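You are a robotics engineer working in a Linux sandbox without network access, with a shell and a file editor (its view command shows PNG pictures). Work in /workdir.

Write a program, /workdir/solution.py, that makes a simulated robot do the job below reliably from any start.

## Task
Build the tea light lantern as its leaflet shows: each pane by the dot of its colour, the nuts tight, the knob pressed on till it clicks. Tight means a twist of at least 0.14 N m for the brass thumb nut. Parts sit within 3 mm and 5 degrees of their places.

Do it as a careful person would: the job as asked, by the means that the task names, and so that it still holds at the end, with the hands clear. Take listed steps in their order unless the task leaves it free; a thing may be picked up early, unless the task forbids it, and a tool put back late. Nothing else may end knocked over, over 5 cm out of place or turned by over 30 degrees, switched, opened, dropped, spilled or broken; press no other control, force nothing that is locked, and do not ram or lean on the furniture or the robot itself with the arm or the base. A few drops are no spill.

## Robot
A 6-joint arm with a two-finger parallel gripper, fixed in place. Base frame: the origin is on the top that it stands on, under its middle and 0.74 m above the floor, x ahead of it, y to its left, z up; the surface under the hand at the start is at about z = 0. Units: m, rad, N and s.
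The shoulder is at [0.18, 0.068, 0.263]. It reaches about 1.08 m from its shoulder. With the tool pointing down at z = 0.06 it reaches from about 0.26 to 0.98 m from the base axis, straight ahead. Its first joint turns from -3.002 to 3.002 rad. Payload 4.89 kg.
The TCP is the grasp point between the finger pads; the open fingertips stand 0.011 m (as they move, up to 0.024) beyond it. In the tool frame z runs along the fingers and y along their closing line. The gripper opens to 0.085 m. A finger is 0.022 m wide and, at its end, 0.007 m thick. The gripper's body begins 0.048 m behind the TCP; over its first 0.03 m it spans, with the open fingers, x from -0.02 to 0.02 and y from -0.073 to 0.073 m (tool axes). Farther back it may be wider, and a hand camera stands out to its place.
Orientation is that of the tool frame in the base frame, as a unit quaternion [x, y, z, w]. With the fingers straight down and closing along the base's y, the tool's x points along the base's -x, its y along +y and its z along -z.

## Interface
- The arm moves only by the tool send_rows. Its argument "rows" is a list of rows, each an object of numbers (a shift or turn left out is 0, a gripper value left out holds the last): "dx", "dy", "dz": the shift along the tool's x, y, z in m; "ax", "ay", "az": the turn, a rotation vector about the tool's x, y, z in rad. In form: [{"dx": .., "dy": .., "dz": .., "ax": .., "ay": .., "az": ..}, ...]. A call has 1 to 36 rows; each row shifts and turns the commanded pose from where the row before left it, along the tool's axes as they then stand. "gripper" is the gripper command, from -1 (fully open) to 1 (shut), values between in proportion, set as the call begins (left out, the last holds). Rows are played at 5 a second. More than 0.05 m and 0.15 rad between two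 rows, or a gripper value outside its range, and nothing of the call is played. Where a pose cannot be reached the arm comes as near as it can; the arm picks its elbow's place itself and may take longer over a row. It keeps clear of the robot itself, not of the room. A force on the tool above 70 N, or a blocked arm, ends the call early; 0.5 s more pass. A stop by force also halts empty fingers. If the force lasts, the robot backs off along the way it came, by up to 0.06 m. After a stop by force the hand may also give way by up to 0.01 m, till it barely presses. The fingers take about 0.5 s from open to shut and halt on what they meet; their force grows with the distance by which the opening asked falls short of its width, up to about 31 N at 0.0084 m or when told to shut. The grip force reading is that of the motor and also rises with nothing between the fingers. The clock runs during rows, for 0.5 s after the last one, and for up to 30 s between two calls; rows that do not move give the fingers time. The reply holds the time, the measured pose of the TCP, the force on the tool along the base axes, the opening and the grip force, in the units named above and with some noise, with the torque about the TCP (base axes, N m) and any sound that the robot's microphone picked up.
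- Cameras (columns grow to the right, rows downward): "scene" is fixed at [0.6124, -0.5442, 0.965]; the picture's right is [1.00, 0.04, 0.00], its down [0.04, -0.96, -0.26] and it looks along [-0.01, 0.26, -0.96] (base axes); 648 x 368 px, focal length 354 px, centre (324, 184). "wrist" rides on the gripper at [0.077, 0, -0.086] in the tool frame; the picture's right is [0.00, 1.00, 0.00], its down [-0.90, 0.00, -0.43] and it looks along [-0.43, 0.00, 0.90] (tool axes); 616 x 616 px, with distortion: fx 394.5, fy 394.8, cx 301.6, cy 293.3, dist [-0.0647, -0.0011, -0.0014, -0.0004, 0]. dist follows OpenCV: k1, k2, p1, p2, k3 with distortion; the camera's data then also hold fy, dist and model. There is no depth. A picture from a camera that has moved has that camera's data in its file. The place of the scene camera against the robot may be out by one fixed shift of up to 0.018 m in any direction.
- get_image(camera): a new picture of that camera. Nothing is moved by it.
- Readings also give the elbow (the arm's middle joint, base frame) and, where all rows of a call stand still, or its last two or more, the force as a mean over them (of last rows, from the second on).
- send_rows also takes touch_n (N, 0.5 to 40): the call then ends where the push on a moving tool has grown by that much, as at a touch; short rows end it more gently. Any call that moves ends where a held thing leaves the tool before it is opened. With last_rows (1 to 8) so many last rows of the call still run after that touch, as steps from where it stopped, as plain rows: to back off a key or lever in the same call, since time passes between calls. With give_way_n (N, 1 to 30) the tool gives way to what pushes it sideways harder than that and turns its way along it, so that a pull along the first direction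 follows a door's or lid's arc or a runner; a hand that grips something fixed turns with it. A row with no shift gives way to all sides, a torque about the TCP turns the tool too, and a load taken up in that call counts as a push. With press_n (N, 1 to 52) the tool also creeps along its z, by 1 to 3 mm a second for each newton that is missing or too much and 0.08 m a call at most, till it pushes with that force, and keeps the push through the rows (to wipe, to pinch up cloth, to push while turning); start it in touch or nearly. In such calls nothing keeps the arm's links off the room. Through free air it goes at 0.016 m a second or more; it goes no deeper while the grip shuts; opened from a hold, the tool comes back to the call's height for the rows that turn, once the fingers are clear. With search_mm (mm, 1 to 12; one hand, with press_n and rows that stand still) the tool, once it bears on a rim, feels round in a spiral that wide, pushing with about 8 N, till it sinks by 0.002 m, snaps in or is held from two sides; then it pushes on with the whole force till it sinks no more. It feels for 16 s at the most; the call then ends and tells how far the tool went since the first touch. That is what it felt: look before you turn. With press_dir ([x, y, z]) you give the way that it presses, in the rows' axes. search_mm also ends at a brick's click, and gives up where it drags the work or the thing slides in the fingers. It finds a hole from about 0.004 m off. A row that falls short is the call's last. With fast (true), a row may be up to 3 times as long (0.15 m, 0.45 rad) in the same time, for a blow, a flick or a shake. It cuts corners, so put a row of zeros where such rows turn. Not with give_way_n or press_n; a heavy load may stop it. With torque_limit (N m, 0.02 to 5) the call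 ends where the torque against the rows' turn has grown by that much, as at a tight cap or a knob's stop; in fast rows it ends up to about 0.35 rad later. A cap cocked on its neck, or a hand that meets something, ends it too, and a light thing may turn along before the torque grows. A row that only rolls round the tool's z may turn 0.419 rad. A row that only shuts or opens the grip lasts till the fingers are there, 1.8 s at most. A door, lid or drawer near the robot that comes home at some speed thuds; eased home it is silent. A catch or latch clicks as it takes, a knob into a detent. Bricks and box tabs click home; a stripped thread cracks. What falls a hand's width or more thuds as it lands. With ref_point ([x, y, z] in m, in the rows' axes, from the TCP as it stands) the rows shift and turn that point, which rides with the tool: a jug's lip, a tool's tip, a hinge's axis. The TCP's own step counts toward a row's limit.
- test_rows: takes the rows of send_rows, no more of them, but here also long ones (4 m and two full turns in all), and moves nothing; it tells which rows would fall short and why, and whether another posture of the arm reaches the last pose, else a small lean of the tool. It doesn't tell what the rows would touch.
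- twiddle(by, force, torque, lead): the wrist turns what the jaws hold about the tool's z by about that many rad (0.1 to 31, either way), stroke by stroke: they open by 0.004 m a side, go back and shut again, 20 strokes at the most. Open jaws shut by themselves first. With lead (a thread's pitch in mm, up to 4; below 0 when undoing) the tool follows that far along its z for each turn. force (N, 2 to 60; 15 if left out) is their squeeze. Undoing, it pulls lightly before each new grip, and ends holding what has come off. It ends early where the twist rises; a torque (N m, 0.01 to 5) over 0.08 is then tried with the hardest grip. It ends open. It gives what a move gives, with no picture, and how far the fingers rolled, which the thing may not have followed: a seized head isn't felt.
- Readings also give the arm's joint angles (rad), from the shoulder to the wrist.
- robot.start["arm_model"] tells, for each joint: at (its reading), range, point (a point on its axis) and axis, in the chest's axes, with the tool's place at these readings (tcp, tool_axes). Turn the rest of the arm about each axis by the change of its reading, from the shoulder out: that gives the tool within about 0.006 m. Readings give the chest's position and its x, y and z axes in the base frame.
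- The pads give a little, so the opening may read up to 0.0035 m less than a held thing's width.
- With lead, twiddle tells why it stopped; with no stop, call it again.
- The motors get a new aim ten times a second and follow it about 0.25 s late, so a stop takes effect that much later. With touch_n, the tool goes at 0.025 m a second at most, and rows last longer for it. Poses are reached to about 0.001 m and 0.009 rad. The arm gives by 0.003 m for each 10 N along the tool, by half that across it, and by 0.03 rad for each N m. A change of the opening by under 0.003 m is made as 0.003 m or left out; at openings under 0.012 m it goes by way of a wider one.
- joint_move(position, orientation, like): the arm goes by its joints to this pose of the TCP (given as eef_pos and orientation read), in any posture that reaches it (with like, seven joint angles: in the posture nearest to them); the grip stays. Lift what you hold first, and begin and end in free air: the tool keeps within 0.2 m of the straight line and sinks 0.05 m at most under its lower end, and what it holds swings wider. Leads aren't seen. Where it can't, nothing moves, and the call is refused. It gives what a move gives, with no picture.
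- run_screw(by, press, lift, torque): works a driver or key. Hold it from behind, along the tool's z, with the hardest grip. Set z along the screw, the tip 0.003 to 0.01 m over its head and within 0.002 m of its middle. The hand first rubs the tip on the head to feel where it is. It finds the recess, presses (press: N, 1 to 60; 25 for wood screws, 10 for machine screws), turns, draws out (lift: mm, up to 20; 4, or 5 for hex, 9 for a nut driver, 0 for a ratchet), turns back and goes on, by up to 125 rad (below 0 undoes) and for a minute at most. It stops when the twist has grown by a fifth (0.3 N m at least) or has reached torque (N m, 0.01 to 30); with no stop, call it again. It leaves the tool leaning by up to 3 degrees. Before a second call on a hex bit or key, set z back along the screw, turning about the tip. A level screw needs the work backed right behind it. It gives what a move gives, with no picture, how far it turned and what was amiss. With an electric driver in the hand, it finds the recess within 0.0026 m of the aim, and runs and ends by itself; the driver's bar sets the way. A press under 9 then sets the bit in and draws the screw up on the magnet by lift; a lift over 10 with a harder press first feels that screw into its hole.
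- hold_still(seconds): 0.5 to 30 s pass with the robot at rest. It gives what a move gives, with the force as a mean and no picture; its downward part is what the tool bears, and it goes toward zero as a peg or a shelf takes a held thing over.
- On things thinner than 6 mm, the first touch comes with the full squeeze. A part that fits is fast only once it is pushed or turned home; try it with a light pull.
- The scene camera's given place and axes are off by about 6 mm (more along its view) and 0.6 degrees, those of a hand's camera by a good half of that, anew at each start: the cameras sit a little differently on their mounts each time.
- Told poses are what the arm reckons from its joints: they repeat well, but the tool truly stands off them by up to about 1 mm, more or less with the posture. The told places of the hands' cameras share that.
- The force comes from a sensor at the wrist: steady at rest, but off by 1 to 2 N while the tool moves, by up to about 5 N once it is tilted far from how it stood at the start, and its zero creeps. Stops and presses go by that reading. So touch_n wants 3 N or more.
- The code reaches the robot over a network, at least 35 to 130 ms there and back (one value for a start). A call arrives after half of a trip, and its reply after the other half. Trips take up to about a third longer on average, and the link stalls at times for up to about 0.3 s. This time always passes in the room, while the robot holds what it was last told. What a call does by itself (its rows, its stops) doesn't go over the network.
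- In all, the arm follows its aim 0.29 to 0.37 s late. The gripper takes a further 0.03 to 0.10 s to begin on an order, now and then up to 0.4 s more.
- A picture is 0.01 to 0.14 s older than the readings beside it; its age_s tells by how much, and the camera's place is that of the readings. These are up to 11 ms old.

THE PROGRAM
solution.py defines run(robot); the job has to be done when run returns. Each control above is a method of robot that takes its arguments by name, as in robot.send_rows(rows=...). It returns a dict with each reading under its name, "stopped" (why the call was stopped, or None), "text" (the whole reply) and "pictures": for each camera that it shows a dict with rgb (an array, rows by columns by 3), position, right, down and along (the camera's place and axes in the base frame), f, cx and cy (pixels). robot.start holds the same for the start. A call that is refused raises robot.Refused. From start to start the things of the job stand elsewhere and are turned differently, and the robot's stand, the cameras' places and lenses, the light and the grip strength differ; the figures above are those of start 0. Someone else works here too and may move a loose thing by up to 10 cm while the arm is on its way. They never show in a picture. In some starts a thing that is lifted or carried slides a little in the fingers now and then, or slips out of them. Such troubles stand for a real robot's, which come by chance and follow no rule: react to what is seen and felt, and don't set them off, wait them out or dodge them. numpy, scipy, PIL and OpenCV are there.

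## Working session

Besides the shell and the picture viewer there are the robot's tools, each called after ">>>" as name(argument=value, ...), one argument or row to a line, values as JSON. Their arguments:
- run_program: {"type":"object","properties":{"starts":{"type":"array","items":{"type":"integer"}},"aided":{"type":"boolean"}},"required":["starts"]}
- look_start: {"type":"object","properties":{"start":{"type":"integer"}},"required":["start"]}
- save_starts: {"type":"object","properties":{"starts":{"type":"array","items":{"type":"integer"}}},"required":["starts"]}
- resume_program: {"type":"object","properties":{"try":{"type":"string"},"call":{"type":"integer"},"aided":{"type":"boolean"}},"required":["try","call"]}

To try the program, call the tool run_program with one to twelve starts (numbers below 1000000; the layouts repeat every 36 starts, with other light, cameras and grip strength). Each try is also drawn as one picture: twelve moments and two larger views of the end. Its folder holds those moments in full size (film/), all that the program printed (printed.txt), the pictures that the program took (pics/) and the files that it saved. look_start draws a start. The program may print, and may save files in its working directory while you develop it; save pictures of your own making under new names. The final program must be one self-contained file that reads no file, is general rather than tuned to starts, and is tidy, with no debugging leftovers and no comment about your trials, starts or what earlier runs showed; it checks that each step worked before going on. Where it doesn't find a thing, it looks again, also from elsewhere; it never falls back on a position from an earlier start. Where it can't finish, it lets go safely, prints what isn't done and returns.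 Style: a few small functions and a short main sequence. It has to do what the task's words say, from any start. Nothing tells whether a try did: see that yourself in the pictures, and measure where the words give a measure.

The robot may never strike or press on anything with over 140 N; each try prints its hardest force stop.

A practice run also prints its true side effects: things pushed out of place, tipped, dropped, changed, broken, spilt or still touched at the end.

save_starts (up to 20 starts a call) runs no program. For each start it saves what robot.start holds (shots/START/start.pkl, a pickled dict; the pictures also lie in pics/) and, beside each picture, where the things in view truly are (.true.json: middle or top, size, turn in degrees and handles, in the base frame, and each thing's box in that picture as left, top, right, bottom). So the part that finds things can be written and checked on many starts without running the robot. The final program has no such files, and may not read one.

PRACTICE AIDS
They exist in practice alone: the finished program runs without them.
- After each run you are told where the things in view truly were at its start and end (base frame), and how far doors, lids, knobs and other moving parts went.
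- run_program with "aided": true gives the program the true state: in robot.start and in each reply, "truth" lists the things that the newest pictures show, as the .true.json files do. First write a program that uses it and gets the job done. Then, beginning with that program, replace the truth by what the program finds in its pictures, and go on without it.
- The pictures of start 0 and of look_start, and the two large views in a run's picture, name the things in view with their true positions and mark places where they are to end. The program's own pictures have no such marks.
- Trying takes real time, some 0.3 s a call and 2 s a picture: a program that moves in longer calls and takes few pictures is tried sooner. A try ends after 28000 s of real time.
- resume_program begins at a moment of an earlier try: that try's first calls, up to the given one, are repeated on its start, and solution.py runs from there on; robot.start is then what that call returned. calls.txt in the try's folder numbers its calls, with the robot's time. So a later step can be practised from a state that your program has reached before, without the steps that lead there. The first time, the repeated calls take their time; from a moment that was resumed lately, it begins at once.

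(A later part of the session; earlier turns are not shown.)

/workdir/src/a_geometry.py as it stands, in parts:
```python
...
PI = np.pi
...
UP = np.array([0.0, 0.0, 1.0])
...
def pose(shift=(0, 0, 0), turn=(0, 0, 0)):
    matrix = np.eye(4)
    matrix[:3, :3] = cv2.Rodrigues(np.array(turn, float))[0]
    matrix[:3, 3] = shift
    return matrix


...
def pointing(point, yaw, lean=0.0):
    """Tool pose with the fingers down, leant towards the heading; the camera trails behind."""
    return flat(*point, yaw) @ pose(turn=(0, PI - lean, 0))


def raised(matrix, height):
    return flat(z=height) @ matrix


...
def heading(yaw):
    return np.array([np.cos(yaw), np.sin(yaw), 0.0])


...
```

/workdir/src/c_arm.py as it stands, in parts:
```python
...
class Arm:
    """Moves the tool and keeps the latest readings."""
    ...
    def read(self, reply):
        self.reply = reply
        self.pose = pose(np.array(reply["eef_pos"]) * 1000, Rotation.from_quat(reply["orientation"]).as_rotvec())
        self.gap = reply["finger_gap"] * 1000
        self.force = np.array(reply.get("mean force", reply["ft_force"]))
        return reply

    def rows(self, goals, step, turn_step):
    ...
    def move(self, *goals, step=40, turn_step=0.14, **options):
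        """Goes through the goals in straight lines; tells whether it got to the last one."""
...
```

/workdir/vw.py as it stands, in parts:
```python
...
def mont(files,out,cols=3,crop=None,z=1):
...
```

```bash
cd /workdir && ls && ls src runs v | head -150 && cat src/a_geometry.py && cat src/c_arm.py
```

```text
cal0.py
dims.py
geo.py
lib0.py
mont.py
pics
runs
shots
solution.py
src
start0
tab.py
v
vis0.py
vw.py
runs:
002_start1
004_start0
005_start0
006_start0
007_start0
008_start0
009_start13
009_start14
009_start15
009_start17
009_start19
009_start2
009_start32
009_start33
009_start4
009_start5
009_start7
009_start9

src:
a_geometry.py
c_arm.py

v:
a.png
b.png
c.png
d.png
l0.png
l1.png
l2.png
l3.png
scene0.png
scene1.png
scene2.png
wrist0.png
wrist1.png
wrist2.png
"""Builds the tea light lantern of the leaflet with the wrist camera and the sense of touch.

Lengths are in millimetres, angles in radians and poses are 4 x 4 matrices in the base frame.
"""
import itertools

import cv2
import numpy as np
from numpy.linalg import inv, norm
from scipy.optimize import least_squares
from scipy.spatial.transform import Rotation

PI = np.pi
DEG = PI / 180
UP = np.array([0.0, 0.0, 1.0])


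class Trouble(Exception):
    """A step did not work out."""


# ---------------------------------------------------------------- poses

def pose(shift=(0, 0, 0), turn=(0, 0, 0)):
    matrix = np.eye(4)
    matrix[:3, :3] = cv2.Rodrigues(np.array(turn, float))[0]
    matrix[:3, 3] = shift
    return matrix


def flat(x=0.0, y=0.0, z=0.0, yaw=0.0):
    return pose((x, y, z), (0, 0, yaw))


def pointing(point, yaw, lean=0.0):
    """Tool pose with the fingers down, leant towards the heading; the camera trails behind."""
    return flat(*point, yaw) @ pose(turn=(0, PI - lean, 0))


def raised(matrix, height):
    return flat(z=height) @ matrix


def apply(matrix, points):
    return np.asarray(points, float) @ matrix[:3, :3].T + matrix[:3, 3]


def turn_of(matrix):
    return Rotation.from_matrix(matrix[:3, :3]).as_rotvec()


def yaw_of(matrix):
    return np.arctan2(matrix[1, 0], matrix[0, 0])


def tilt_of(matrix):
    return np.arccos(np.clip(matrix[2, 2], -1, 1))


def wrap(angle):
    return (angle + PI) % (2 * PI) - PI


def unit(vectors):
    return vectors / (norm(vectors, axis=-1, keepdims=True) + 1e-12)


def heading(yaw):
    return np.array([np.cos(yaw), np.sin(yaw), 0.0])


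def swing(start, end):
    """The shortest turn that takes one direction into another."""
    axis = np.cross(start, end)
    return unit(axis) * np.arctan2(norm(axis), start @ end)


# ---------------------------------------------------------------- arm

FIRST_AXIS, SHOULDER_Z, WRIST_SIDE, WRIST_LINK, WRIST_TO_TCP, STRETCH = 60, 263, 134, 100, 242, 812
ROLL_LIMIT = 3.0
FULL_GAP = 85


def posture(tool):
    """The first joint, the last joint and the reach to spare at a tool pose."""
    x, y, z = tool[:3, 3] - WRIST_TO_TCP * tool[:3, 2] - (FIRST_AXIS, 0, SHOULDER_Z)
    first = np.arctan2(y, x) - np.arcsin(min(1, WRIST_SIDE / np.hypot(x, y)))
    side = heading(first + PI / 2)
    link = unit(np.cross(tool[:3, 2], side))
    roll = np.arctan2(np.cross(link, -tool[:3, 0]) @ tool[:3, 2], link @ -tool[:3, 0])
    return first, roll, STRETCH - norm((x, y, z) - WRIST_SIDE * side - WRIST_LINK * link)


def reachable(tool):
    _, roll, spare = posture(tool)
    return abs(roll) < ROLL_LIMIT and spare > 0


def between(start, end, step, turn_step):
    """Poses along a straight line, rolling the way round that the last joint allows."""
    lean = swing(start[:3, 2], end[:3, 2])
    roll = yaw_of(inv(pose(turn=lean) @ start) @ end)
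    (first0, roll0, _), (first1, roll1, _) = posture(start), posture(end)
    roll += 2 * PI * round((roll1 - roll0 - wrap(first1 - first0) - roll) / (2 * PI))
    shift = end[:3, 3] - start[:3, 3]
    count = int(max(1, np.ceil(norm(shift) / step), np.ceil(np.hypot(norm(lean), roll) / turn_step)))
    poses = []
    for part in np.arange(1, count + 1) / count:
        poses.append(pose(turn=lean * part) @ start @ flat(yaw=roll * part))
        poses[-1][:3, 3] = start[:3, 3] + shift * part
    return poses


class Arm:
    """Moves the tool and keeps the latest readings."""

    def __init__(self, robot):
        self.robot = robot
        self.read(robot.start)
        self.aim = self.pose

    def read(self, reply):
        self.reply = reply
        self.pose = pose(np.array(reply["eef_pos"]) * 1000, Rotation.from_quat(reply["orientation"]).as_rotvec())
        self.gap = reply["finger_gap"] * 1000
        self.force = np.array(reply.get("mean force", reply["ft_force"]))
        return reply

    def rows(self, goals, step, turn_step):
        rows, last = [], self.aim
        for goal in goals:
            for target in between(last, goal, step, turn_step):
                change = inv(last) @ target
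                values = np.r_[change[:3, 3] / 1000, turn_of(change)]
                rows.append(dict(zip(("dx", "dy", "dz", "ax", "ay", "az"), values.tolist())))
                last = target
        return rows

    def can_pass(self, *goals):
        return "would fall short" not in self.robot.test_rows(rows=self.rows(goals, 150, 0.7)[:36])

    def move(self, *goals, step=40, turn_step=0.14, **options):
        """Goes through the goals in straight lines; tells whether it got to the last one."""
        rows = self.rows(goals, step, turn_step)
        for first in range(0, len(rows), 36):
            reply = self.read(self.robot.send_rows(rows=rows[first:first + 36], **options))
            if reply["stopped"] or "out of reach" in reply["text"]:
                self.aim = self.pose
                return False
        self.aim = goals[-1]
        return True

    def settle(self):
        """Takes out what the tool stands off its aim by more than the drive's own grain."""
        goal = self.aim
        for _ in range(3):
            shift = self.pose[:3, 3] - goal[:3, 3]
            turn = turn_of(self.pose @ inv(goal))
            shift, turn = shift * (abs(shift) > 0.65), turn * (abs(turn) > 0.006)
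            if not shift.any() and not turn.any():
                break
            self.aim = pose(turn=turn) @ goal
            self.aim[:3, 3] = goal[:3, 3] + shift
            if not self.move(goal):
                break

    def grip(self, gap):
        command = float(np.clip(1 - 2 * gap / FULL_GAP, -1, 1))
        self.read(self.robot.send_rows(rows=[{"dz": 0.0}], gripper=command))
```

```bash
cd /workdir && cat solution.py && cat vis0.py && cat geo.py && cat vw.py && cat cal0.py
```

```text
"""Builds the tea light lantern of the leaflet with the wrist camera and the sense of touch.

Lengths are in millimetres, angles in radians and poses are 4 x 4 matrices in the base frame.
"""
import itertools

import cv2
import numpy as np
from numpy.linalg import inv, norm
from scipy.optimize import least_squares
from scipy.spatial.transform import Rotation

PI = np.pi
DEG = PI / 180
UP = np.array([0.0, 0.0, 1.0])


class Trouble(Exception):
    """A step did not work out."""


# ---------------------------------------------------------------- poses

def pose(shift=(0, 0, 0), turn=(0, 0, 0)):
    matrix = np.eye(4)
    matrix[:3, :3] = cv2.Rodrigues(np.array(turn, float))[0]
    matrix[:3, 3] = shift
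    return matrix


def flat(x=0.0, y=0.0, z=0.0, yaw=0.0):
    return pose((x, y, z), (0, 0, yaw))


def pointing(point, yaw, lean=0.0):
    """Tool pose with the fingers down, leant towards the heading; the camera trails behind."""
    return flat(*point, yaw) @ pose(turn=(0, PI - lean, 0))


def raised(matrix, height):
    return flat(z=height) @ matrix


def apply(matrix, points):
    return np.asarray(points, float) @ matrix[:3, :3].T + matrix[:3, 3]


def turn_of(matrix):
    return Rotation.from_matrix(matrix[:3, :3]).as_rotvec()


def yaw_of(matrix):
    return np.arctan2(matrix[1, 0], matrix[0, 0])


def tilt_of(matrix):
    return np.arccos(np.clip(matrix[2, 2], -1, 1))


def wrap(angle):
    return (angle + PI) % (2 * PI) - PI


def unit(vectors):
    return vectors / (norm(vectors, axis=-1, keepdims=True) + 1e-12)


def heading(yaw):
    return np.array([np.cos(yaw), np.sin(yaw), 0.0])


def swing(start, end):
    """The shortest turn that takes one direction into another."""
    axis = np.cross(start, end)
    return unit(axis) * np.arctan2(norm(axis), start @ end)


# ---------------------------------------------------------------- arm

FIRST_AXIS, SHOULDER_Z, WRIST_SIDE, WRIST_LINK, WRIST_TO_TCP, STRETCH = 60, 263, 134, 100, 242, 812
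ROLL_LIMIT = 3.0
FULL_GAP = 85


def posture(tool):
    """The first joint, the last joint and the reach to spare at a tool pose."""
    x, y, z = tool[:3, 3] - WRIST_TO_TCP * tool[:3, 2] - (FIRST_AXIS, 0, SHOULDER_Z)
    first = np.arctan2(y, x) - np.arcsin(min(1, WRIST_SIDE / np.hypot(x, y)))
    side = heading(first + PI / 2)
    link = unit(np.cross(tool[:3, 2], side))
    roll = np.arctan2(np.cross(link, -tool[:3, 0]) @ tool[:3, 2], link @ -tool[:3, 0])
    return first, roll, STRETCH - norm((x, y, z) - WRIST_SIDE * side - WRIST_LINK * link)


def reachable(tool):
    _, roll, spare = posture(tool)
    return abs(roll) < ROLL_LIMIT and spare > 0


def between(start, end, step, turn_step):
    """Poses along a straight line, rolling the way round that the last joint allows."""
    lean = swing(start[:3, 2], end[:3, 2])
    roll = yaw_of(inv(pose(turn=lean) @ start) @ end)
    (first0, roll0, _), (first1, roll1, _) = posture(start), posture(end)
    roll += 2 * PI * round((roll1 - roll0 - wrap(first1 - first0) - roll) / (2 * PI))
    shift = end[:3, 3] - start[:3, 3]
    count = int(max(1, np.ceil(norm(shift) / step), np.ceil(np.hypot(norm(lean), roll) / turn_step)))
    poses = []
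    for part in np.arange(1, count + 1) / count:
        poses.append(pose(turn=lean * part) @ start @ flat(yaw=roll * part))
        poses[-1][:3, 3] = start[:3, 3] + shift * part
    return poses


class Arm:
    """Moves the tool and keeps the latest readings."""

    def __init__(self, robot):
        self.robot = robot
        self.read(robot.start)
        self.aim = self.pose

    def read(self, reply):
        self.reply = reply
        self.pose = pose(np.array(reply["eef_pos"]) * 1000, Rotation.from_quat(reply["orientation"]).as_rotvec())
        self.gap = reply["finger_gap"] * 1000
        self.force = np.array(reply.get("mean force", reply["ft_force"]))
        return reply

    def rows(self, goals, step, turn_step):
        rows, last = [], self.aim
        for goal in goals:
            for target in between(last, goal, step, turn_step):
                change = inv(last) @ target
                values = np.r_[change[:3, 3] / 1000, turn_of(change)]
                rows.append(dict(zip(("dx", "dy", "dz", "ax", "ay", "az"), values.tolist())))
                last = target
        return rows

    def can_pass(self, *goals):
        return "would fall short" not in self.robot.test_rows(rows=self.rows(goals, 150, 0.7)[:36])

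    def move(self, *goals, step=40, turn_step=0.14, **options):
        """Goes through the goals in straight lines; tells whether it got to the last one."""
        rows = self.rows(goals, step, turn_step)
        for first in range(0, len(rows), 36):
            reply = self.read(self.robot.send_rows(rows=rows[first:first + 36], **options))
            if reply["stopped"] or "out of reach" in reply["text"]:
                self.aim = self.pose
                return False
        self.aim = goals[-1]
        return True

    def settle(self):
        """Takes out what the tool stands off its aim by more than the drive's own grain."""
        goal = self.aim
        for _ in range(3):
            shift = self.pose[:3, 3] - goal[:3, 3]
            turn = turn_of(self.pose @ inv(goal))
            shift, turn = shift * (abs(shift) > 0.65), turn * (abs(turn) > 0.006)
            if not shift.any() and not turn.any():
                break
            self.aim = pose(turn=turn) @ goal
            self.aim[:3, 3] = goal[:3, 3] + shift
            if not self.move(goal):
                break

    def grip(self, gap):
        command = float(np.clip(1 - 2 * gap / FULL_GAP, -1, 1))
        self.read(self.robot.send_rows(rows=[{"dz": 0.0}], gripper=command))


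def run(robot):
    import time
    a=Arm(robot); t0=time.time()
    b=np.array([t['centre'] for t in robot.start['truth'] if 'slate' in t['name']][0])*1000
    az=np.arctan2(b[1],b[0]); rb=np.hypot(b[0],b[1]); b[2]=20
    P=robot.start['pictures']['scene']; aim=P['position']-P['along']*P['position'][2]/P['along'][2]
    az0=np.arctan2(aim[1],aim[0]); p=a.pose[:3,3]; az1=np.arctan2(p[1],p[0])
    def shot(tag):
        rep=robot.get_image(camera='wrist'); print(tag,a.reply['t'],np.round(a.pose[:3,3]-a.aim[:3,3],1),np.round(posture(a.pose),3),a.reply['joint angles'][::6],round(time.time()-t0,1))
    a.move(raised(a.pose,380-p[2]),*[pointing(heading(z)*480+UP*380,z) for z in np.linspace(az1,az0,4)[1:]]); shot('first')
    for yaw,lean,d in [(0,-15,190),(-75,15,170),(-160,-15,170),(60,15,170),(130,-15,170)]:
        T=pointing(b,az+yaw*DEG,lean*DEG); al=T[:3,:3]@[-0.43,0,0.903]
        T[:3,3]=b-al*(d+110)-T[:3,:3]@[76,0,-87]
        a.move(T); shot('cal')
    for r,l in [(rb+50,-150),(rb/2+190,-150),(340,-150),(340,150),(rb/2+190,150),(rb+50,150)]:
        print(a.move(pointing(heading(az)*r+heading(az+PI/2)*l+UP*340,az))); shot('survey')
import numpy as np, cv2, pickle
from scipy.spatial.transform import Rotation as Rot
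from scipy.optimize import least_squares
np.set_printoptions(precision=3,suppress=True,linewidth=180)
def L(f): return pickle.load(open(f,'rb'))
def pose(p=(0,0,0),r=(0,0,0)):
    T=np.eye(4); T[:3,:3]=cv2.Rodrigues(np.array(r,float))[0]; T[:3,3]=p; return T
def ap(T,X): return X@T[:3,:3].T+T[:3,3]
inv=np.linalg.inv
class View:
    def __init__(s,P):
        s.rgb=P['rgb']; s.img=cv2.GaussianBlur(P['rgb'].astype(np.float32),(0,0),0.6)
        s.T=np.eye(4); s.T[:3,:3]=Rot.from_matrix(np.array([P['right'],P['down'],P['along']]).T).as_matrix(); s.T[:3,3]=P['position']
        s.f=np.array([P['f'],P.get('fy',P['f'])]); s.c=np.array([P['cx'],P['cy']]); s.d=np.array(P.get('dist',np.zeros(5)))
    def px(s,C):
        x,y=C[:,0]/C[:,2],C[:,1]/C[:,2]; r=x*x+y*y; k1,k2,p1,p2,k3=s.d; g=1+r*(k1+r*(k2+r*k3))
        return np.stack([x*g+2*p1*x*y+p2*(r+2*x*x),y*g+p1*(r+2*y*y)+2*p2*x*y],1)*s.f+s.c
def seg(a,b,n=10,m=0.08):
    a,b=np.array(a,float),np.array(b,float); t=np.linspace(m,1-m,n)[:,None]
    return np.hstack([a+t*(b-a),np.tile((b-a)/np.linalg.norm(b-a),(n,1))])
def ring(r,z,c=(0,0),n=32,a0=0,a1=2*np.pi):
    a=a0+(np.arange(n)+.5)/n*(a1-a0)
    return np.stack([c[0]+r*np.cos(a),c[1]+r*np.sin(a),z+0*a,-np.sin(a),np.cos(a),0*a],1)
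def search(v,T,M,R):
    p=v.px(ap(T,M[:,:3])); t=v.px(ap(T,M[:,:3]+1e-4*M[:,3:6]))-p; t/=np.linalg.norm(t,axis=1)[:,None]+1e-12; n=t[:,::-1]*[1,-1]
    o=np.arange(-R-1,R+1.01,0.5)
    pr=0
    for k in (-1,0,1):
        g=(p[:,None]+n[:,None]*o[None,:,None]+k*t[:,None]).astype(np.float32)
        pr=pr+cv2.remap(v.img,g[...,0],g[...,1],cv2.INTER_CUBIC,borderMode=cv2.BORDER_REPLICATE)/3
    G=np.linalg.norm(pr[:,2:]-pr[:,:-2],axis=2); oo=o[1:-1]
    i=np.argmax((G*np.exp(-0.5*(oo/R)**2))[:,1:-1],1)+1; k=np.arange(len(p))
    a,b,c=G[k,i-1],G[k,i],G[k,i+1]
    d=oo[i]+0.5*np.clip(0.5*(a-c)/np.minimum(a-2*b+c,-1e-6),-1,1)
    ok=(b>4)&(b>=a)&(b>=c)&(p>3).all(1)&(p<612).all(1)
    return p+n*d[:,None],n,ok
def fit(views,f,x0,Rs=(10,6,3,2,2),prior=None,verbose=False):
    "f(x,i)->(T_cam_obj,M)"
    x=np.array(x0,float)
    for R in Rs:
        E=[search(v,*f(x,i),R) for i,v in enumerate(views)]
        def res(x):
            out=[]
            for i,v in enumerate(views):
                T,M=f(x,i); q,n,ok=E[i]; out.append((((v.px(ap(T,M[:,:3]))-q)*n).sum(1))[ok])
            if prior is not None: out.append(prior(x))
            return np.concatenate(out)
        r=least_squares(res,x,loss='cauchy',f_scale=max(0.3,R/6),x_scale='jac',max_nfev=15); x=r.x
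    if verbose: print('n',len(r.fun),'med',np.median(abs(r.fun)),'inl',(abs(r.fun)<.7).mean())
    return x,r
def draw(v,T,M,z=3,pad=25,size=None):
    p=v.px(ap(T,M[:,:3])); lo=np.clip(p.min(0)-pad,0,615).astype(int); hi=np.clip(p.max(0)+pad,1,616).astype(int)
    if size:
        c=(lo+hi)//2; h=max(hi-lo)//2; lo=np.clip(c-h,0,max(0,616-2*h)); hi=lo+2*h; z=size/(2*h)
    im=cv2.resize(v.rgb[lo[1]:hi[1],lo[0]:hi[0],::-1],(size,size) if size else None,fx=z,fy=z,interpolation=cv2.INTER_CUBIC)
    for q in (p-lo+.5)*z-.5: cv2.circle(im,tuple(np.round(q*16).astype(int).tolist()),20,(255,255,0),-1,cv2.LINE_AA,4)
    return im
import numpy as np, cv2, pickle, json
def KD(P):
    return np.array([[P['f'],0,P['cx']],[0,P.get('fy',P['f']),P['cy']],[0,0,1.]]),np.array(P.get('dist',[0,0,0,0,0]),float)
def rays(P,uv):
    K,D=KD(P); n=cv2.undistortPoints(np.array(uv,float).reshape(-1,1,2),K,D).reshape(-1,2)
    return n[:,:1]*P['right']+n[:,1:]*P['down']+P['along']
def onz(P,uv,z=0):
    r=rays(P,uv); return P['position']+r*((z-P['position'][2])/r[:,2:])
def proj(P,X):
    K,D=KD(P); Rm=np.array([P['right'],P['down'],P['along']])
    c=(np.array(X,float).reshape(-1,3)-P['position'])@Rm.T
    return cv2.projectPoints(c,np.zeros(3),np.zeros(3),K,D)[0].reshape(-1,2)
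def tri(Ps,uvs):
    A=np.zeros((3,3));b=np.zeros(3)
    for P,uv in zip(Ps,uvs):
        r=rays(P,[uv])[0]; r/=np.linalg.norm(r); M=np.eye(3)-np.outer(r,r); A+=M;b+=M@P['position']
    return np.linalg.solve(A,b)
def L(f): return pickle.load(open(f,'rb'))
from geo import *
def mont(files,out,cols=3,crop=None,z=1):
    ims=[]
    for f in files:
        im=(L(f)['rgb'][:,:,::-1] if f.endswith('pkl') else cv2.imread(f))
        if crop: im=im[crop[1]:crop[3],crop[0]:crop[2]]
        im=cv2.resize(im,None,fx=z,fy=z,interpolation=cv2.INTER_CUBIC if z>1 else cv2.INTER_AREA)
        cv2.putText(im,f.split('/')[-1][:-4],(4,16),0,0.55,(0,255,255),1); ims.append(im)
    while len(ims)%cols: ims.append(ims[0]*0)
    cv2.imwrite(out,np.vstack([np.hstack(ims[i:i+cols]) for i in range(0,len(ims),cols)]))
from vis0 import *
V=[View(L('runs/006_start0/b%d.pkl'%k)) for k in range(15)]
def model(g,cam):
    half,top,dot,dr,rod,rr,well,sock=g*1e-3
    out=[]
    for k in range(4):
        Rz=pose(r=(0,0,k*np.pi/2)); c=ap(inv(Rz),cam[None])[0]
        m=[seg((half,-half,top),(half,half,top),14),ring(dr,top,(dot,0),12)]
        d=np.array([rod,rod])-c[:2]; d/=np.linalg.norm(d); e=np.array([-d[1],d[0]])*rr
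        for s in(1,-1): m.append(seg(np.r_[rod+s*e,0.03],np.r_[rod+s*e,0.1],8))
        m=np.vstack(m); out.append(np.hstack([ap(Rz,m[:,:3]),ap(Rz,m[:,3:])]))
    out.append(ring(well,top,n=24))
    return np.vstack(out)
g0=np.array([72,16,62,6.5,48,3,29,11.])
def Tb(x): return pose(np.array([0.609,-0.309,0])+x[:3]*1e-3,(0,0,np.radians(137+x[3])))@pose(r=(x[4]*1e-3,x[5]*1e-3,0))
def f(x,i):
    T=inv(V[i].T@pose(x[6:9]*1e-3,x[9:12]*1e-3))@Tb(x)
    g=g0+np.r_[0,x[12:19]]
    return T,model(g,inv(inv(V[i].T)@Tb(x*0))[:3,3])
x,r=fit(V,f,np.zeros(19),prior=lambda x:np.r_[x[4:6]*.1,x[12:]*.1,x[2]*0.1],verbose=True)
print('base',x[:6],'he',x[6:12],'g',g0+np.r_[0,x[12:]])
g=g0+np.r_[0,x[12:]]
for i in range(15):
    T0,M=f(x,i)
    y,r=fit([V[i]],lambda y,_:(T0@pose(y[:3]*1e-3,y[3:]*1e-3),M),np.zeros(6),Rs=(3,2,2))
    print(i,y,np.median(abs(r.fun)).round(2))
cv2.imwrite('v/a.png',np.hstack([draw(V[i],*f(x,i),size=800) for i in (2,14)]))
```

View /workdir/start0/pics/000_scene.png

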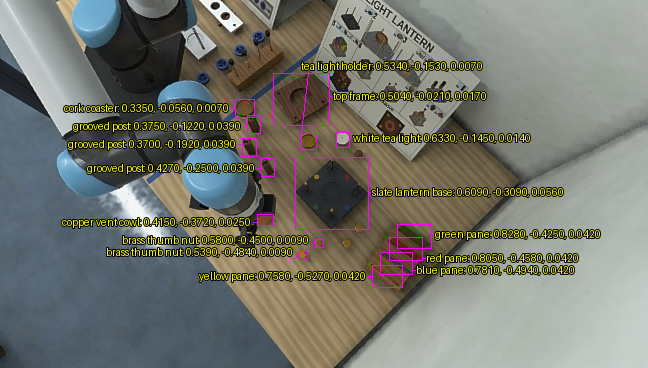

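```bash
cd /workdir && ls runs/009_start2 runs/009_start2/pics && cat runs/009_start5/calls.txt | head -30; cat runs/009_start5/printed.txt; cat runs/009_start9/printed.txt; cat runs/009_start14/printed.txt; cat runs/009_start2/pics/*001*.json; python -c "
from vw import *
import glob
mont(sorted(glob.glob('runs/009_start2/pics/*wrist.png'))[-12:],'v/a.png',cols=4,z=0.7)"
```

```text
runs/009_start2:
calls.txt
film
film.png
pics
printed.txt
solution.py

runs/009_start2/pics:
000_scene.json
000_scene.png
000_wrist.json
000_wrist.png
002_wrist.json
002_wrist.png
004_wrist.json
004_wrist.png
007_wrist.json
007_wrist.png
009_wrist.json
009_wrist.png
012_wrist.json
012_wrist.png
014_wrist.json
014_wrist.png
017_wrist.json
017_wrist.png
019_wrist.json
019_wrist.png
021_wrist.json
021_wrist.png
024_wrist.json
024_wrist.png
026_wrist.json
026_wrist.png
028_wrist.json
028_wrist.png
1 1.1 s send_rows
2 1.2 s get_image
3 2.1 s send_rows
4 2.2 s get_image
5 3.2 s send_rows
6 3.2 s get_image
7 4.2 s send_rows
8 4.2 s get_image
9 5.2 s send_rows
10 5.2 s get_image
11 6.2 s send_rows
12 6.3 s get_image
13 7.2 s send_rows
14 7.3 s get_image
15 8.2 s send_rows
16 8.3 s get_image
17 9.2 s send_rows
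18 9.3 s get_image
19 10.3 s send_rows
20 10.3 s get_image
21 11.3 s send_rows
22 11.3 s get_image
23 12.3 s send_rows
24 12.4 s get_image
first 1.1 [0. 0. 0.] [-2.05  -2.034 44.893] [-2.051, -2.033] 1.4
cal 2.1 [0. 0. 0.] [-2.049 -2.033 46.13 ] [-2.049, -2.033] 2.5
cal 3.2 [0. 0. 0.] [-2.05  -2.034 46.103] [-2.049, -2.033] 3.7
cal 4.2 [0. 0. 0.] [-2.05  -2.034 46.103] [-2.049, -2.033] 4.9
cal 5.2 [0. 0. 0.] [-2.05  -2.034 46.103] [-2.049, -2.033] 6.3
cal 6.2 [0. 0. 0.] [-2.05  -2.034 46.103] [-2.049, -2.033] 7.7
False
survey 7.2 [0. 0. 0.] [-2.05  -2.034 45.932] [-2.049, -2.033] 8.7
False
survey 8.2 [0. 0. 0.] [-2.05  -2.034 46.103] [-2.049, -2.033] 9.7
False
survey 9.2 [0. 0. 0.] [-2.05  -2.034 46.103] [-2.049, -2.033] 11.0
False
survey 10.3 [0. 0. 0.] [-2.05  -2.034 46.103] [-2.049, -2.033] 12.5
False
survey 11.3 [0. 0. 0.] [-2.05  -2.034 46.103] [-2.049, -2.033] 14.1
False
survey 12.3 [0. 0. 0.] [-2.05  -2.034 46.103] [-2.049, -2.033] 15.3
first 4.8 [0.6 0.  0.4] [ 1.05600e+00 -1.70000e-01  3.14223e+02] [1.056, -0.169] 2.5
cal 7.5 [ 0.1 -0.  -0.6] [ 1.043 -0.094 71.971] [1.044, -0.094] 4.1
cal 10.6 [0.4 0.  0.8] [  1.23    1.391 164.891] [1.23, 1.391] 6.2
cal 13.9 [ 0.4 -0.1  0.6] [  0.997   2.66  206.316] [0.997, 2.662] 8.2
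cal 20.4 [-0.3 -0.1  0.4] [  0.838  -1.34  223.888] [0.838, -1.342] 11.3
cal 23.2 [ 0.2 -0.1 -0.1] [  1.1    -2.329 181.536] [1.1, -2.33] 13.0
True
survey 27.5 [-0.3 -0.9  0.2] [ 0.858 -0.28  42.814] [0.859, -0.279] 15.3
True
survey 29.8 [-0.   0.4  0.4] [  0.732  -0.407 262.779] [0.731, -0.407] 16.7
True
survey 32.3 [-1.4  0.5  0.2] [ 4.30000e-01 -7.09000e-01  4.36181e+02] [0.431, -0.709] 18.1
False
survey 33.6 [0. 0. 0.] [  0.546  -0.593 440.755] [0.546, -0.593] 19.3
False
survey 34.7 [0. 0. 0.] [  0.544  -0.595 440.875] [0.545, -0.595] 20.3
False
survey 35.8 [0. 0. 0.] [  0.544  -0.595 440.875] [0.545, -0.595] 21.3
first 3.3 [0.  0.3 0.3] [ -1.726  -0.412 311.908] [-1.728, -0.414] 2.4
cal 5.5 [ 0.6 -0.1  0.2] [ -1.532  -0.261 169.266] [-1.532, -0.26] 4.7
cal 8.6 [ 0.1 -0.3  0.6] [ -1.343   1.226 287.007] [-1.342, 1.225] 6.5
cal 11.9 [ 0.2 -0.   0.2] [ -1.618   2.459 302.224] [-1.62, 2.459] 8.8
cal 18.3 [-0.   0.7  0.2] [ -1.795  -1.577 297.577] [-1.796, -1.578] 12.0
cal 21.2 [0.4 0.5 0.1] [ -1.499  -2.521 290.835] [-1.499, -2.52] 13.6
True
survey 25.4 [-0.3  0.8  0.2] [ -1.735  -0.47  112.828] [-1.735, -0.471] 16.3
True
survey 27.4 [ 0.2  1.3 -0.2] [ -1.9    -0.637 276.215] [-1.901, -0.637] 17.7
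False
survey 28.8 [0. 0. 0.] [ -2.005  -0.743 336.073] [-2.005, -0.744] 18.8
False
survey 29.8 [0. 0. 0.] [ -1.983  -0.721 345.67 ] [-1.984, -0.721] 19.8
True
survey 32.4 [ 0.6 -1.  -1.2] [-1.34300e+00 -7.30000e-02  3.00358e+02] [-1.344, -0.072] 21.4
True
survey 34.2 [-1.  -1.6 -1.2] [-1.32300e+00 -5.00000e-02  1.31768e+02] [-1.323, -0.052] 22.8cat: 'runs/009_start2/pics/*001*.json': No such file or directory
```

View /workdir/v/a.png

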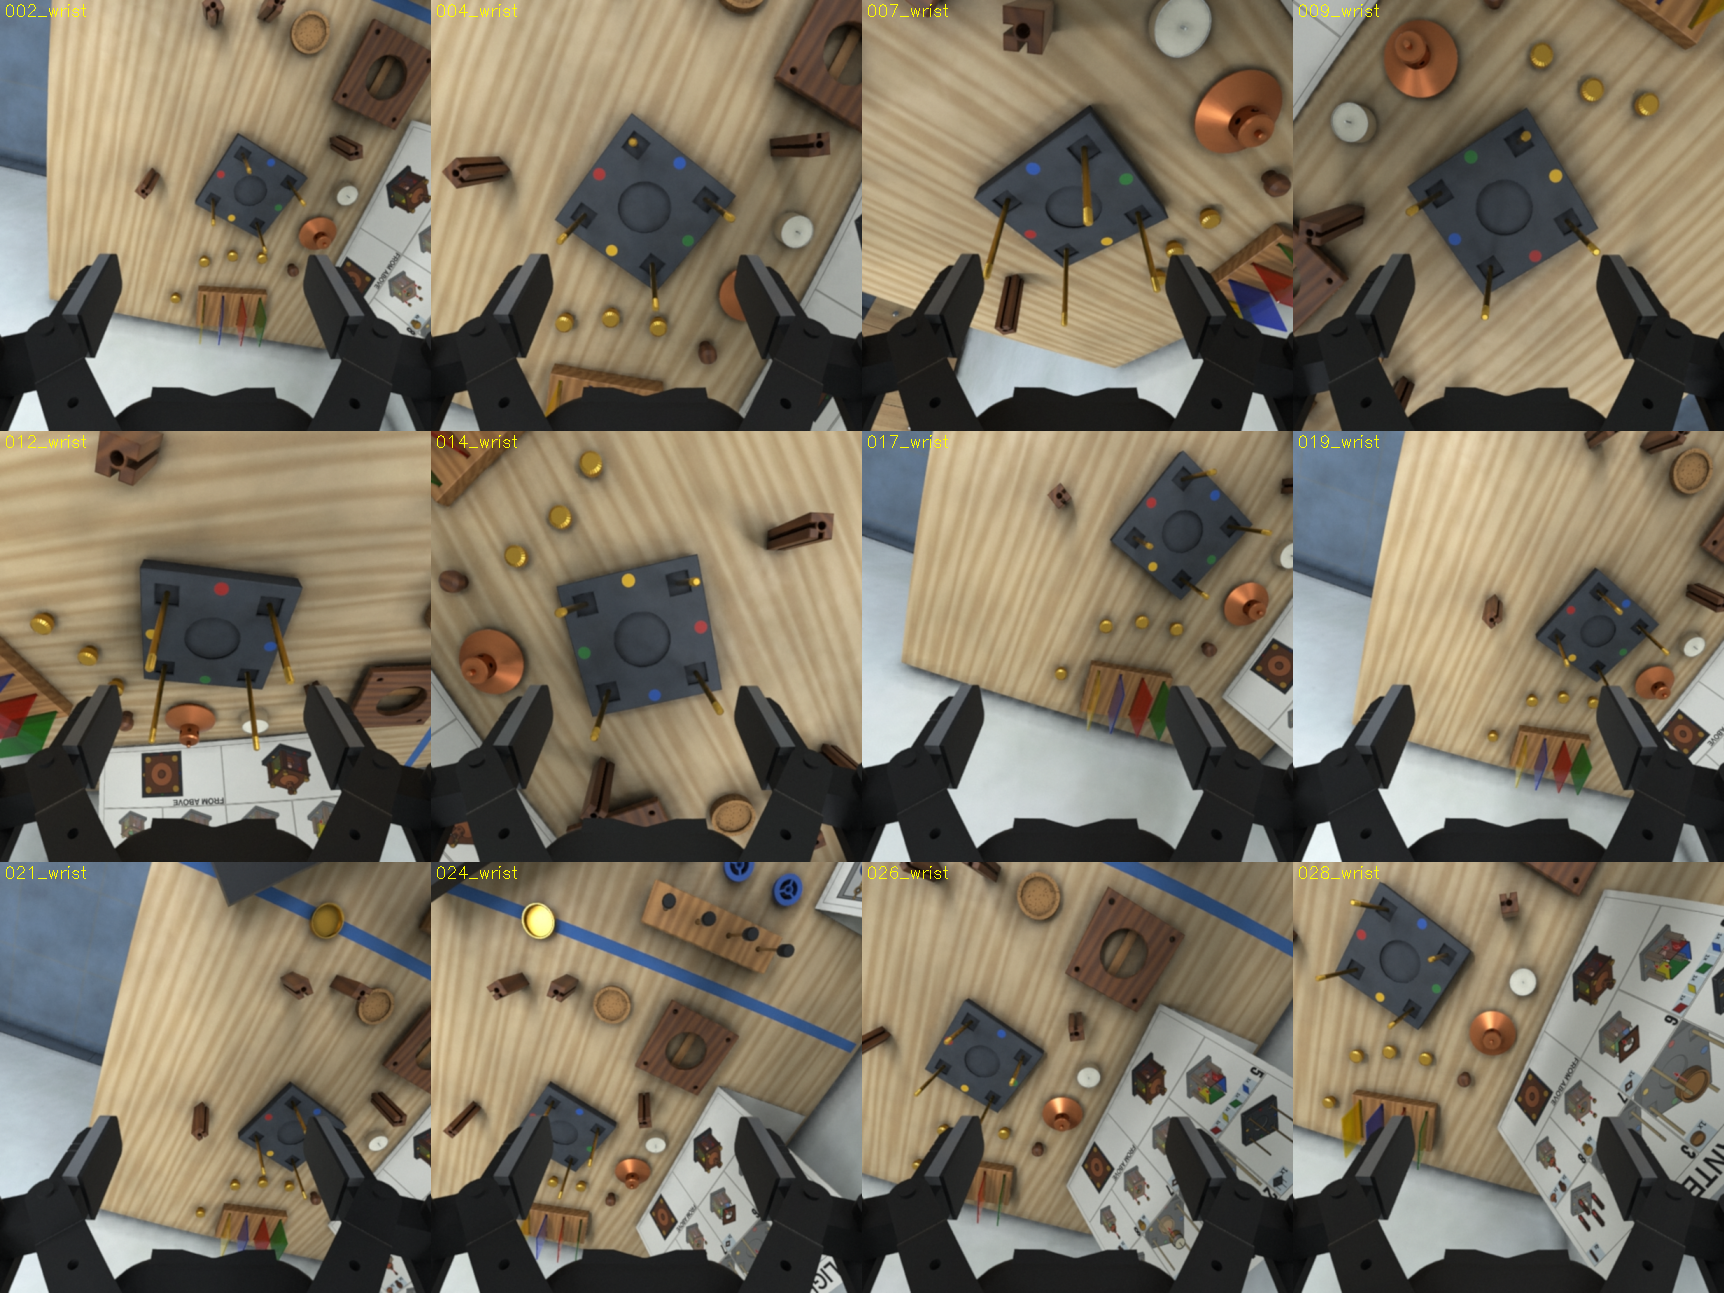

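```bash
cd /workdir && cat runs/009_start2/pics/004_wrist.json; python -c "
import pickle
s=pickle.load(open('shots/5/start.pkl','rb'))
print(s.keys()); print(s['text']); print(s['arm_model'])"; ls shots/5/pics; cat shots/5/pics/*scene.true.json | head -c 3000
```

```text
{"position": [0.4864, -0.2211, 0.3145], "right": [0.418, 0.9084, -0.004], "down": [0.8931, -0.4101, 0.1846], "along": [0.166, -0.0807, -0.9828], "f": 394.5, "cx": 301.6, "cy": 293.3, "fy": 394.8, "dist": [-0.0647, -0.0011, -0.0014, -0.0004, 0], "model": "radial", "age_s": 0.032}dict_keys(['stopped', 'text', 't', 'eef_pos', 'orientation', 'ft_force', 'ft_torque', 'finger_gap', 'grasp_force', 'joint angles', 'elbow', 'chest position', 'chest axes', 'pictures', 'arm_model'])
t: 0.0
eef_pos: [-0.1823, -0.7542, 0.3455]
orientation: [-0.001, 1.0, 0.001, -0.002]
ft_force: [0.0, 0.0, 0.0]
ft_torque: [0.0, 0.0, 0.0]
finger_gap: 0.0852
grasp_force: 0.0
joint angles: [-2.051, 0.747, 0.0, 0.791, 1.538, 1.574, -2.053]
elbow: [-0.0672, -0.2599, 0.575]
chest position: [-0.0002, 0.0001, 0.2631]
chest axes: [[1.0, 0.0004, 0.0], [-0.0004, 1.0, 0.0], [0.0, 0.0, 1.0]]
{'at': [-2.05076, 0.7477, 0.0, 0.79063, 1.53816, 1.57429, -2.05198], 'range': [[-2.96706, 2.96706], [-1.65806, 1.95477], [0.0, 0.0], [0.03491, 2.86234], [-1.15192, 4.76475], [-2.96706, 2.96706], [-3.05433, 3.05433]], 'point': [[0.06, 0.0, 0.0], [0.1824, -0.0637, 0.0], [0.1824, -0.0637, 0.0], [-0.0673, -0.2596, 0.3117], [-0.2482, -0.6071, 0.3244], [-0.1355, -0.6657, 0.3244], [-0.182, -0.7542, 0.2244]], 'axis': [[0.0, 0.0, 1.0], [0.887, -0.4618, 0.0], [0.0, 0.0, 0.0], [0.887, -0.4618, 0.0], [-0.887, 0.4618, 0.0], [0.4618, 0.887, 0.0002], [-0.003, 0.0018, -1.0]], 'slides': [False, False, False, False, False, False, False], 'tcp': [-0.1825, -0.754, 0.0823], 'tool_axes':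 [[-1.0, -0.0012, 0.003], [-0.0012, 1.0, 0.0018], [-0.003, 0.0018, -1.0]]}
000_scene.json
000_scene.png
000_scene.true.json
000_wrist.json
000_wrist.png
000_wrist.true.json
{"time_s": 0.0, "things": [{"name": "slate lantern base", "centre": [0.215, -0.563, 0.056], "size": [0.144, 0.144, 0.112], "yaw": -91.0, "tilt": 0, "foot_top_z": [0.0, 0.112], "box": [288, 154, 369, 237]}, {"name": "cork coaster", "centre": [0.244, -0.327, 0.007], "size": [0.056, 0.056, 0.013], "yaw": 174.0, "tilt": 0, "foot_top_z": [0.0, 0.013], "box": [267, 120, 288, 140]}, {"name": "tea light holder", "centre": [0.057, -0.535, 0.007], "size": [0.044, 0.044, 0.013], "yaw": -62.0, "tilt": 0, "foot_top_z": [0.0, 0.013], "box": [264, 221, 282, 240]}, {"name": "white tea light", "centre": [0.34, -0.481, 0.014], "size": [0.038, 0.038, 0.028], "yaw": 41.0, "tilt": 0, "foot_top_z": [0.0, 0.028], "box": [335, 138, 350, 154]}, {"name": "grooved post", "centre": [0.203, -0.395, 0.039], "size": [0.02, 0.02, 0.078], "yaw": -130.0, "tilt": 0, "foot_top_z": [0.0, 0.078], "box": [275, 140, 286, 161]}, {"name": "grooved post", "centre": [0.107, -0.317, 0.039], "size": [0.02, 0.02, 0.078], "yaw": 86.0, "tilt": 0, "foot_top_z": [0.0, 0.078], "box": [224, 142, 240, 164]}, {"name": "grooved post", "centre": [0.125, -0.411, 0.039], "size": [0.02, 0.02, 0.078], "yaw": 93.0, "tilt": 0, "foot_top_z": [0.0, 0.078], "box": [253, 162, 268, 184]}, {"name": "grooved post", "centre": [0.249, -0.214, 0.039], "size": [0.02, 0.02, 0.078], "yaw": -54.0, "tilt": 0, "foot_top_z": [0.0, 0.078], "box": [243, 84, 257, 107]}, {"name": "red pane", "centre": [0.285, -0.843, 0.042], "size": [0.084, 0.003, 0.072], "yaw": -101.0, "tilt": 3, "foot_top_z": [0.006, 0.078], "box": [419, 238, 450, 276]}, {"name": "yellow pane", "centre": [0.203, -0.828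, 0.042], "size": [0.084, 0.003, 0.072], "yaw": -101.0, "tilt": 3, "foot_top_z": [0.006, 0.078], "box": [392, 259, 418, 294]}, {"name": "green pane", "centre": [0.324, -0.851, 0.042], "size": [0.084, 0.003, 0.072], "yaw": -101.0, "tilt": 3, "foot_top_z": [0.006, 0.078], "box": [433, 229, 465, 267]}, {"name": "blue pane", "centre": [0.242, -0.835, 0.042], "size": [0.084, 0.003, 0.072], "yaw": -101.0, "tilt": 3, "foot_top_z": [0.006, 0.078], "box": [405, 249, 433, 285]}, {"name": "top frame", "centre": [0.357, -0.341, 0.017], "size": [0.122, 0.122, 0.01], "yaw": -86.0, "tilt": 0, "foot_top_z": [0.012, 0.022], "box": [280, 80, 343, 135]}, {"name": "copper vent cowl", "centre": [0.371, -0.571, 0.025], "size": [0.074, 0.074, 0.05], "yaw": -104.0, "tilt": 0, "foot_top_z": [0.0, 0.05], "box": [360, 148, 389, 175]}, {"name": "brass thumb nut", "centre": [-0.008, -0.671, 0.009], "size": [0.022, 0.022, 0.018], "yaw": 141.0, "tilt": 0, "foot_top_z": [0.0, 0.018], "box": [284, 286, 294, 296]}, {"name": "brass thumb nut", "centre": [0.193, -0.683, 0.009], "size": [0.022, 0.022, 0.018], "yaw": -105.0, "tilt": 0, "foot_top_z": [0.0, 0.018], "box": [351, 232, 360, 242]}]}
```

```bash
cd /workdir && cat > t1.py <<'EOF'

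def run(robot):
    log=open('log.txt','w')
    def P(*a): print(*a,file=log,flush=True)
    a=Arm(robot)
    b=np.array([t['centre'] for t in robot.start['truth'] if 'slate' in t['name']][0])*1000
    az=np.arctan2(b[1],b[0]); rb=np.hypot(b[0],b[1]); b[2]=20
    p=a.pose[:3,3]; az1=np.arctan2(p[1],p[0])
    def test(tag,*goals):
        r=robot.test_rows(rows=a.rows(goals,150,0.7)[:36]); P(tag,'TEST',r['text'][:600])
    def go(tag,*goals):
        test(tag,*goals); ok=a.move(*goals); P(tag,ok,a.pose[:3,3].round(),a.reply['text'].split('\n')[:2] if not ok else '', a.reply['joint angles']); return ok
    go('raise',raised(a.pose,380-p[2]))
    if not go('in',pointing(heading(az1)*480+UP*380,az1)):
        P(a.reply['text'])
        T=pointing(heading(az)*480+UP*380,az)
        try:
            a.read(robot.joint_move(position=(T[:3,3]/1000).tolist(),orientation=Rotation.from_matrix(T[:3,:3]).as_quat().tolist())); a.aim=a.pose; P('jm',a.reply['text'])
        except robot.Refused as e: P('refused',e)
    go('round',*[pointing(heading(z)*480+UP*380,z) for z in np.linspace(az1,az,4)[1:]])
    for r,l in [(rb/2+190,-150),(340,-150),(340,150),(rb/2+190,150)]:
        go('s%d %d'%(r,l),pointing(heading(az)*r+heading(az+PI/2)*l+UP*340,az))
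EOF
cat src/a_geometry.py src/c_arm.py t1.py > solution.py
```

```text
(no output)
```

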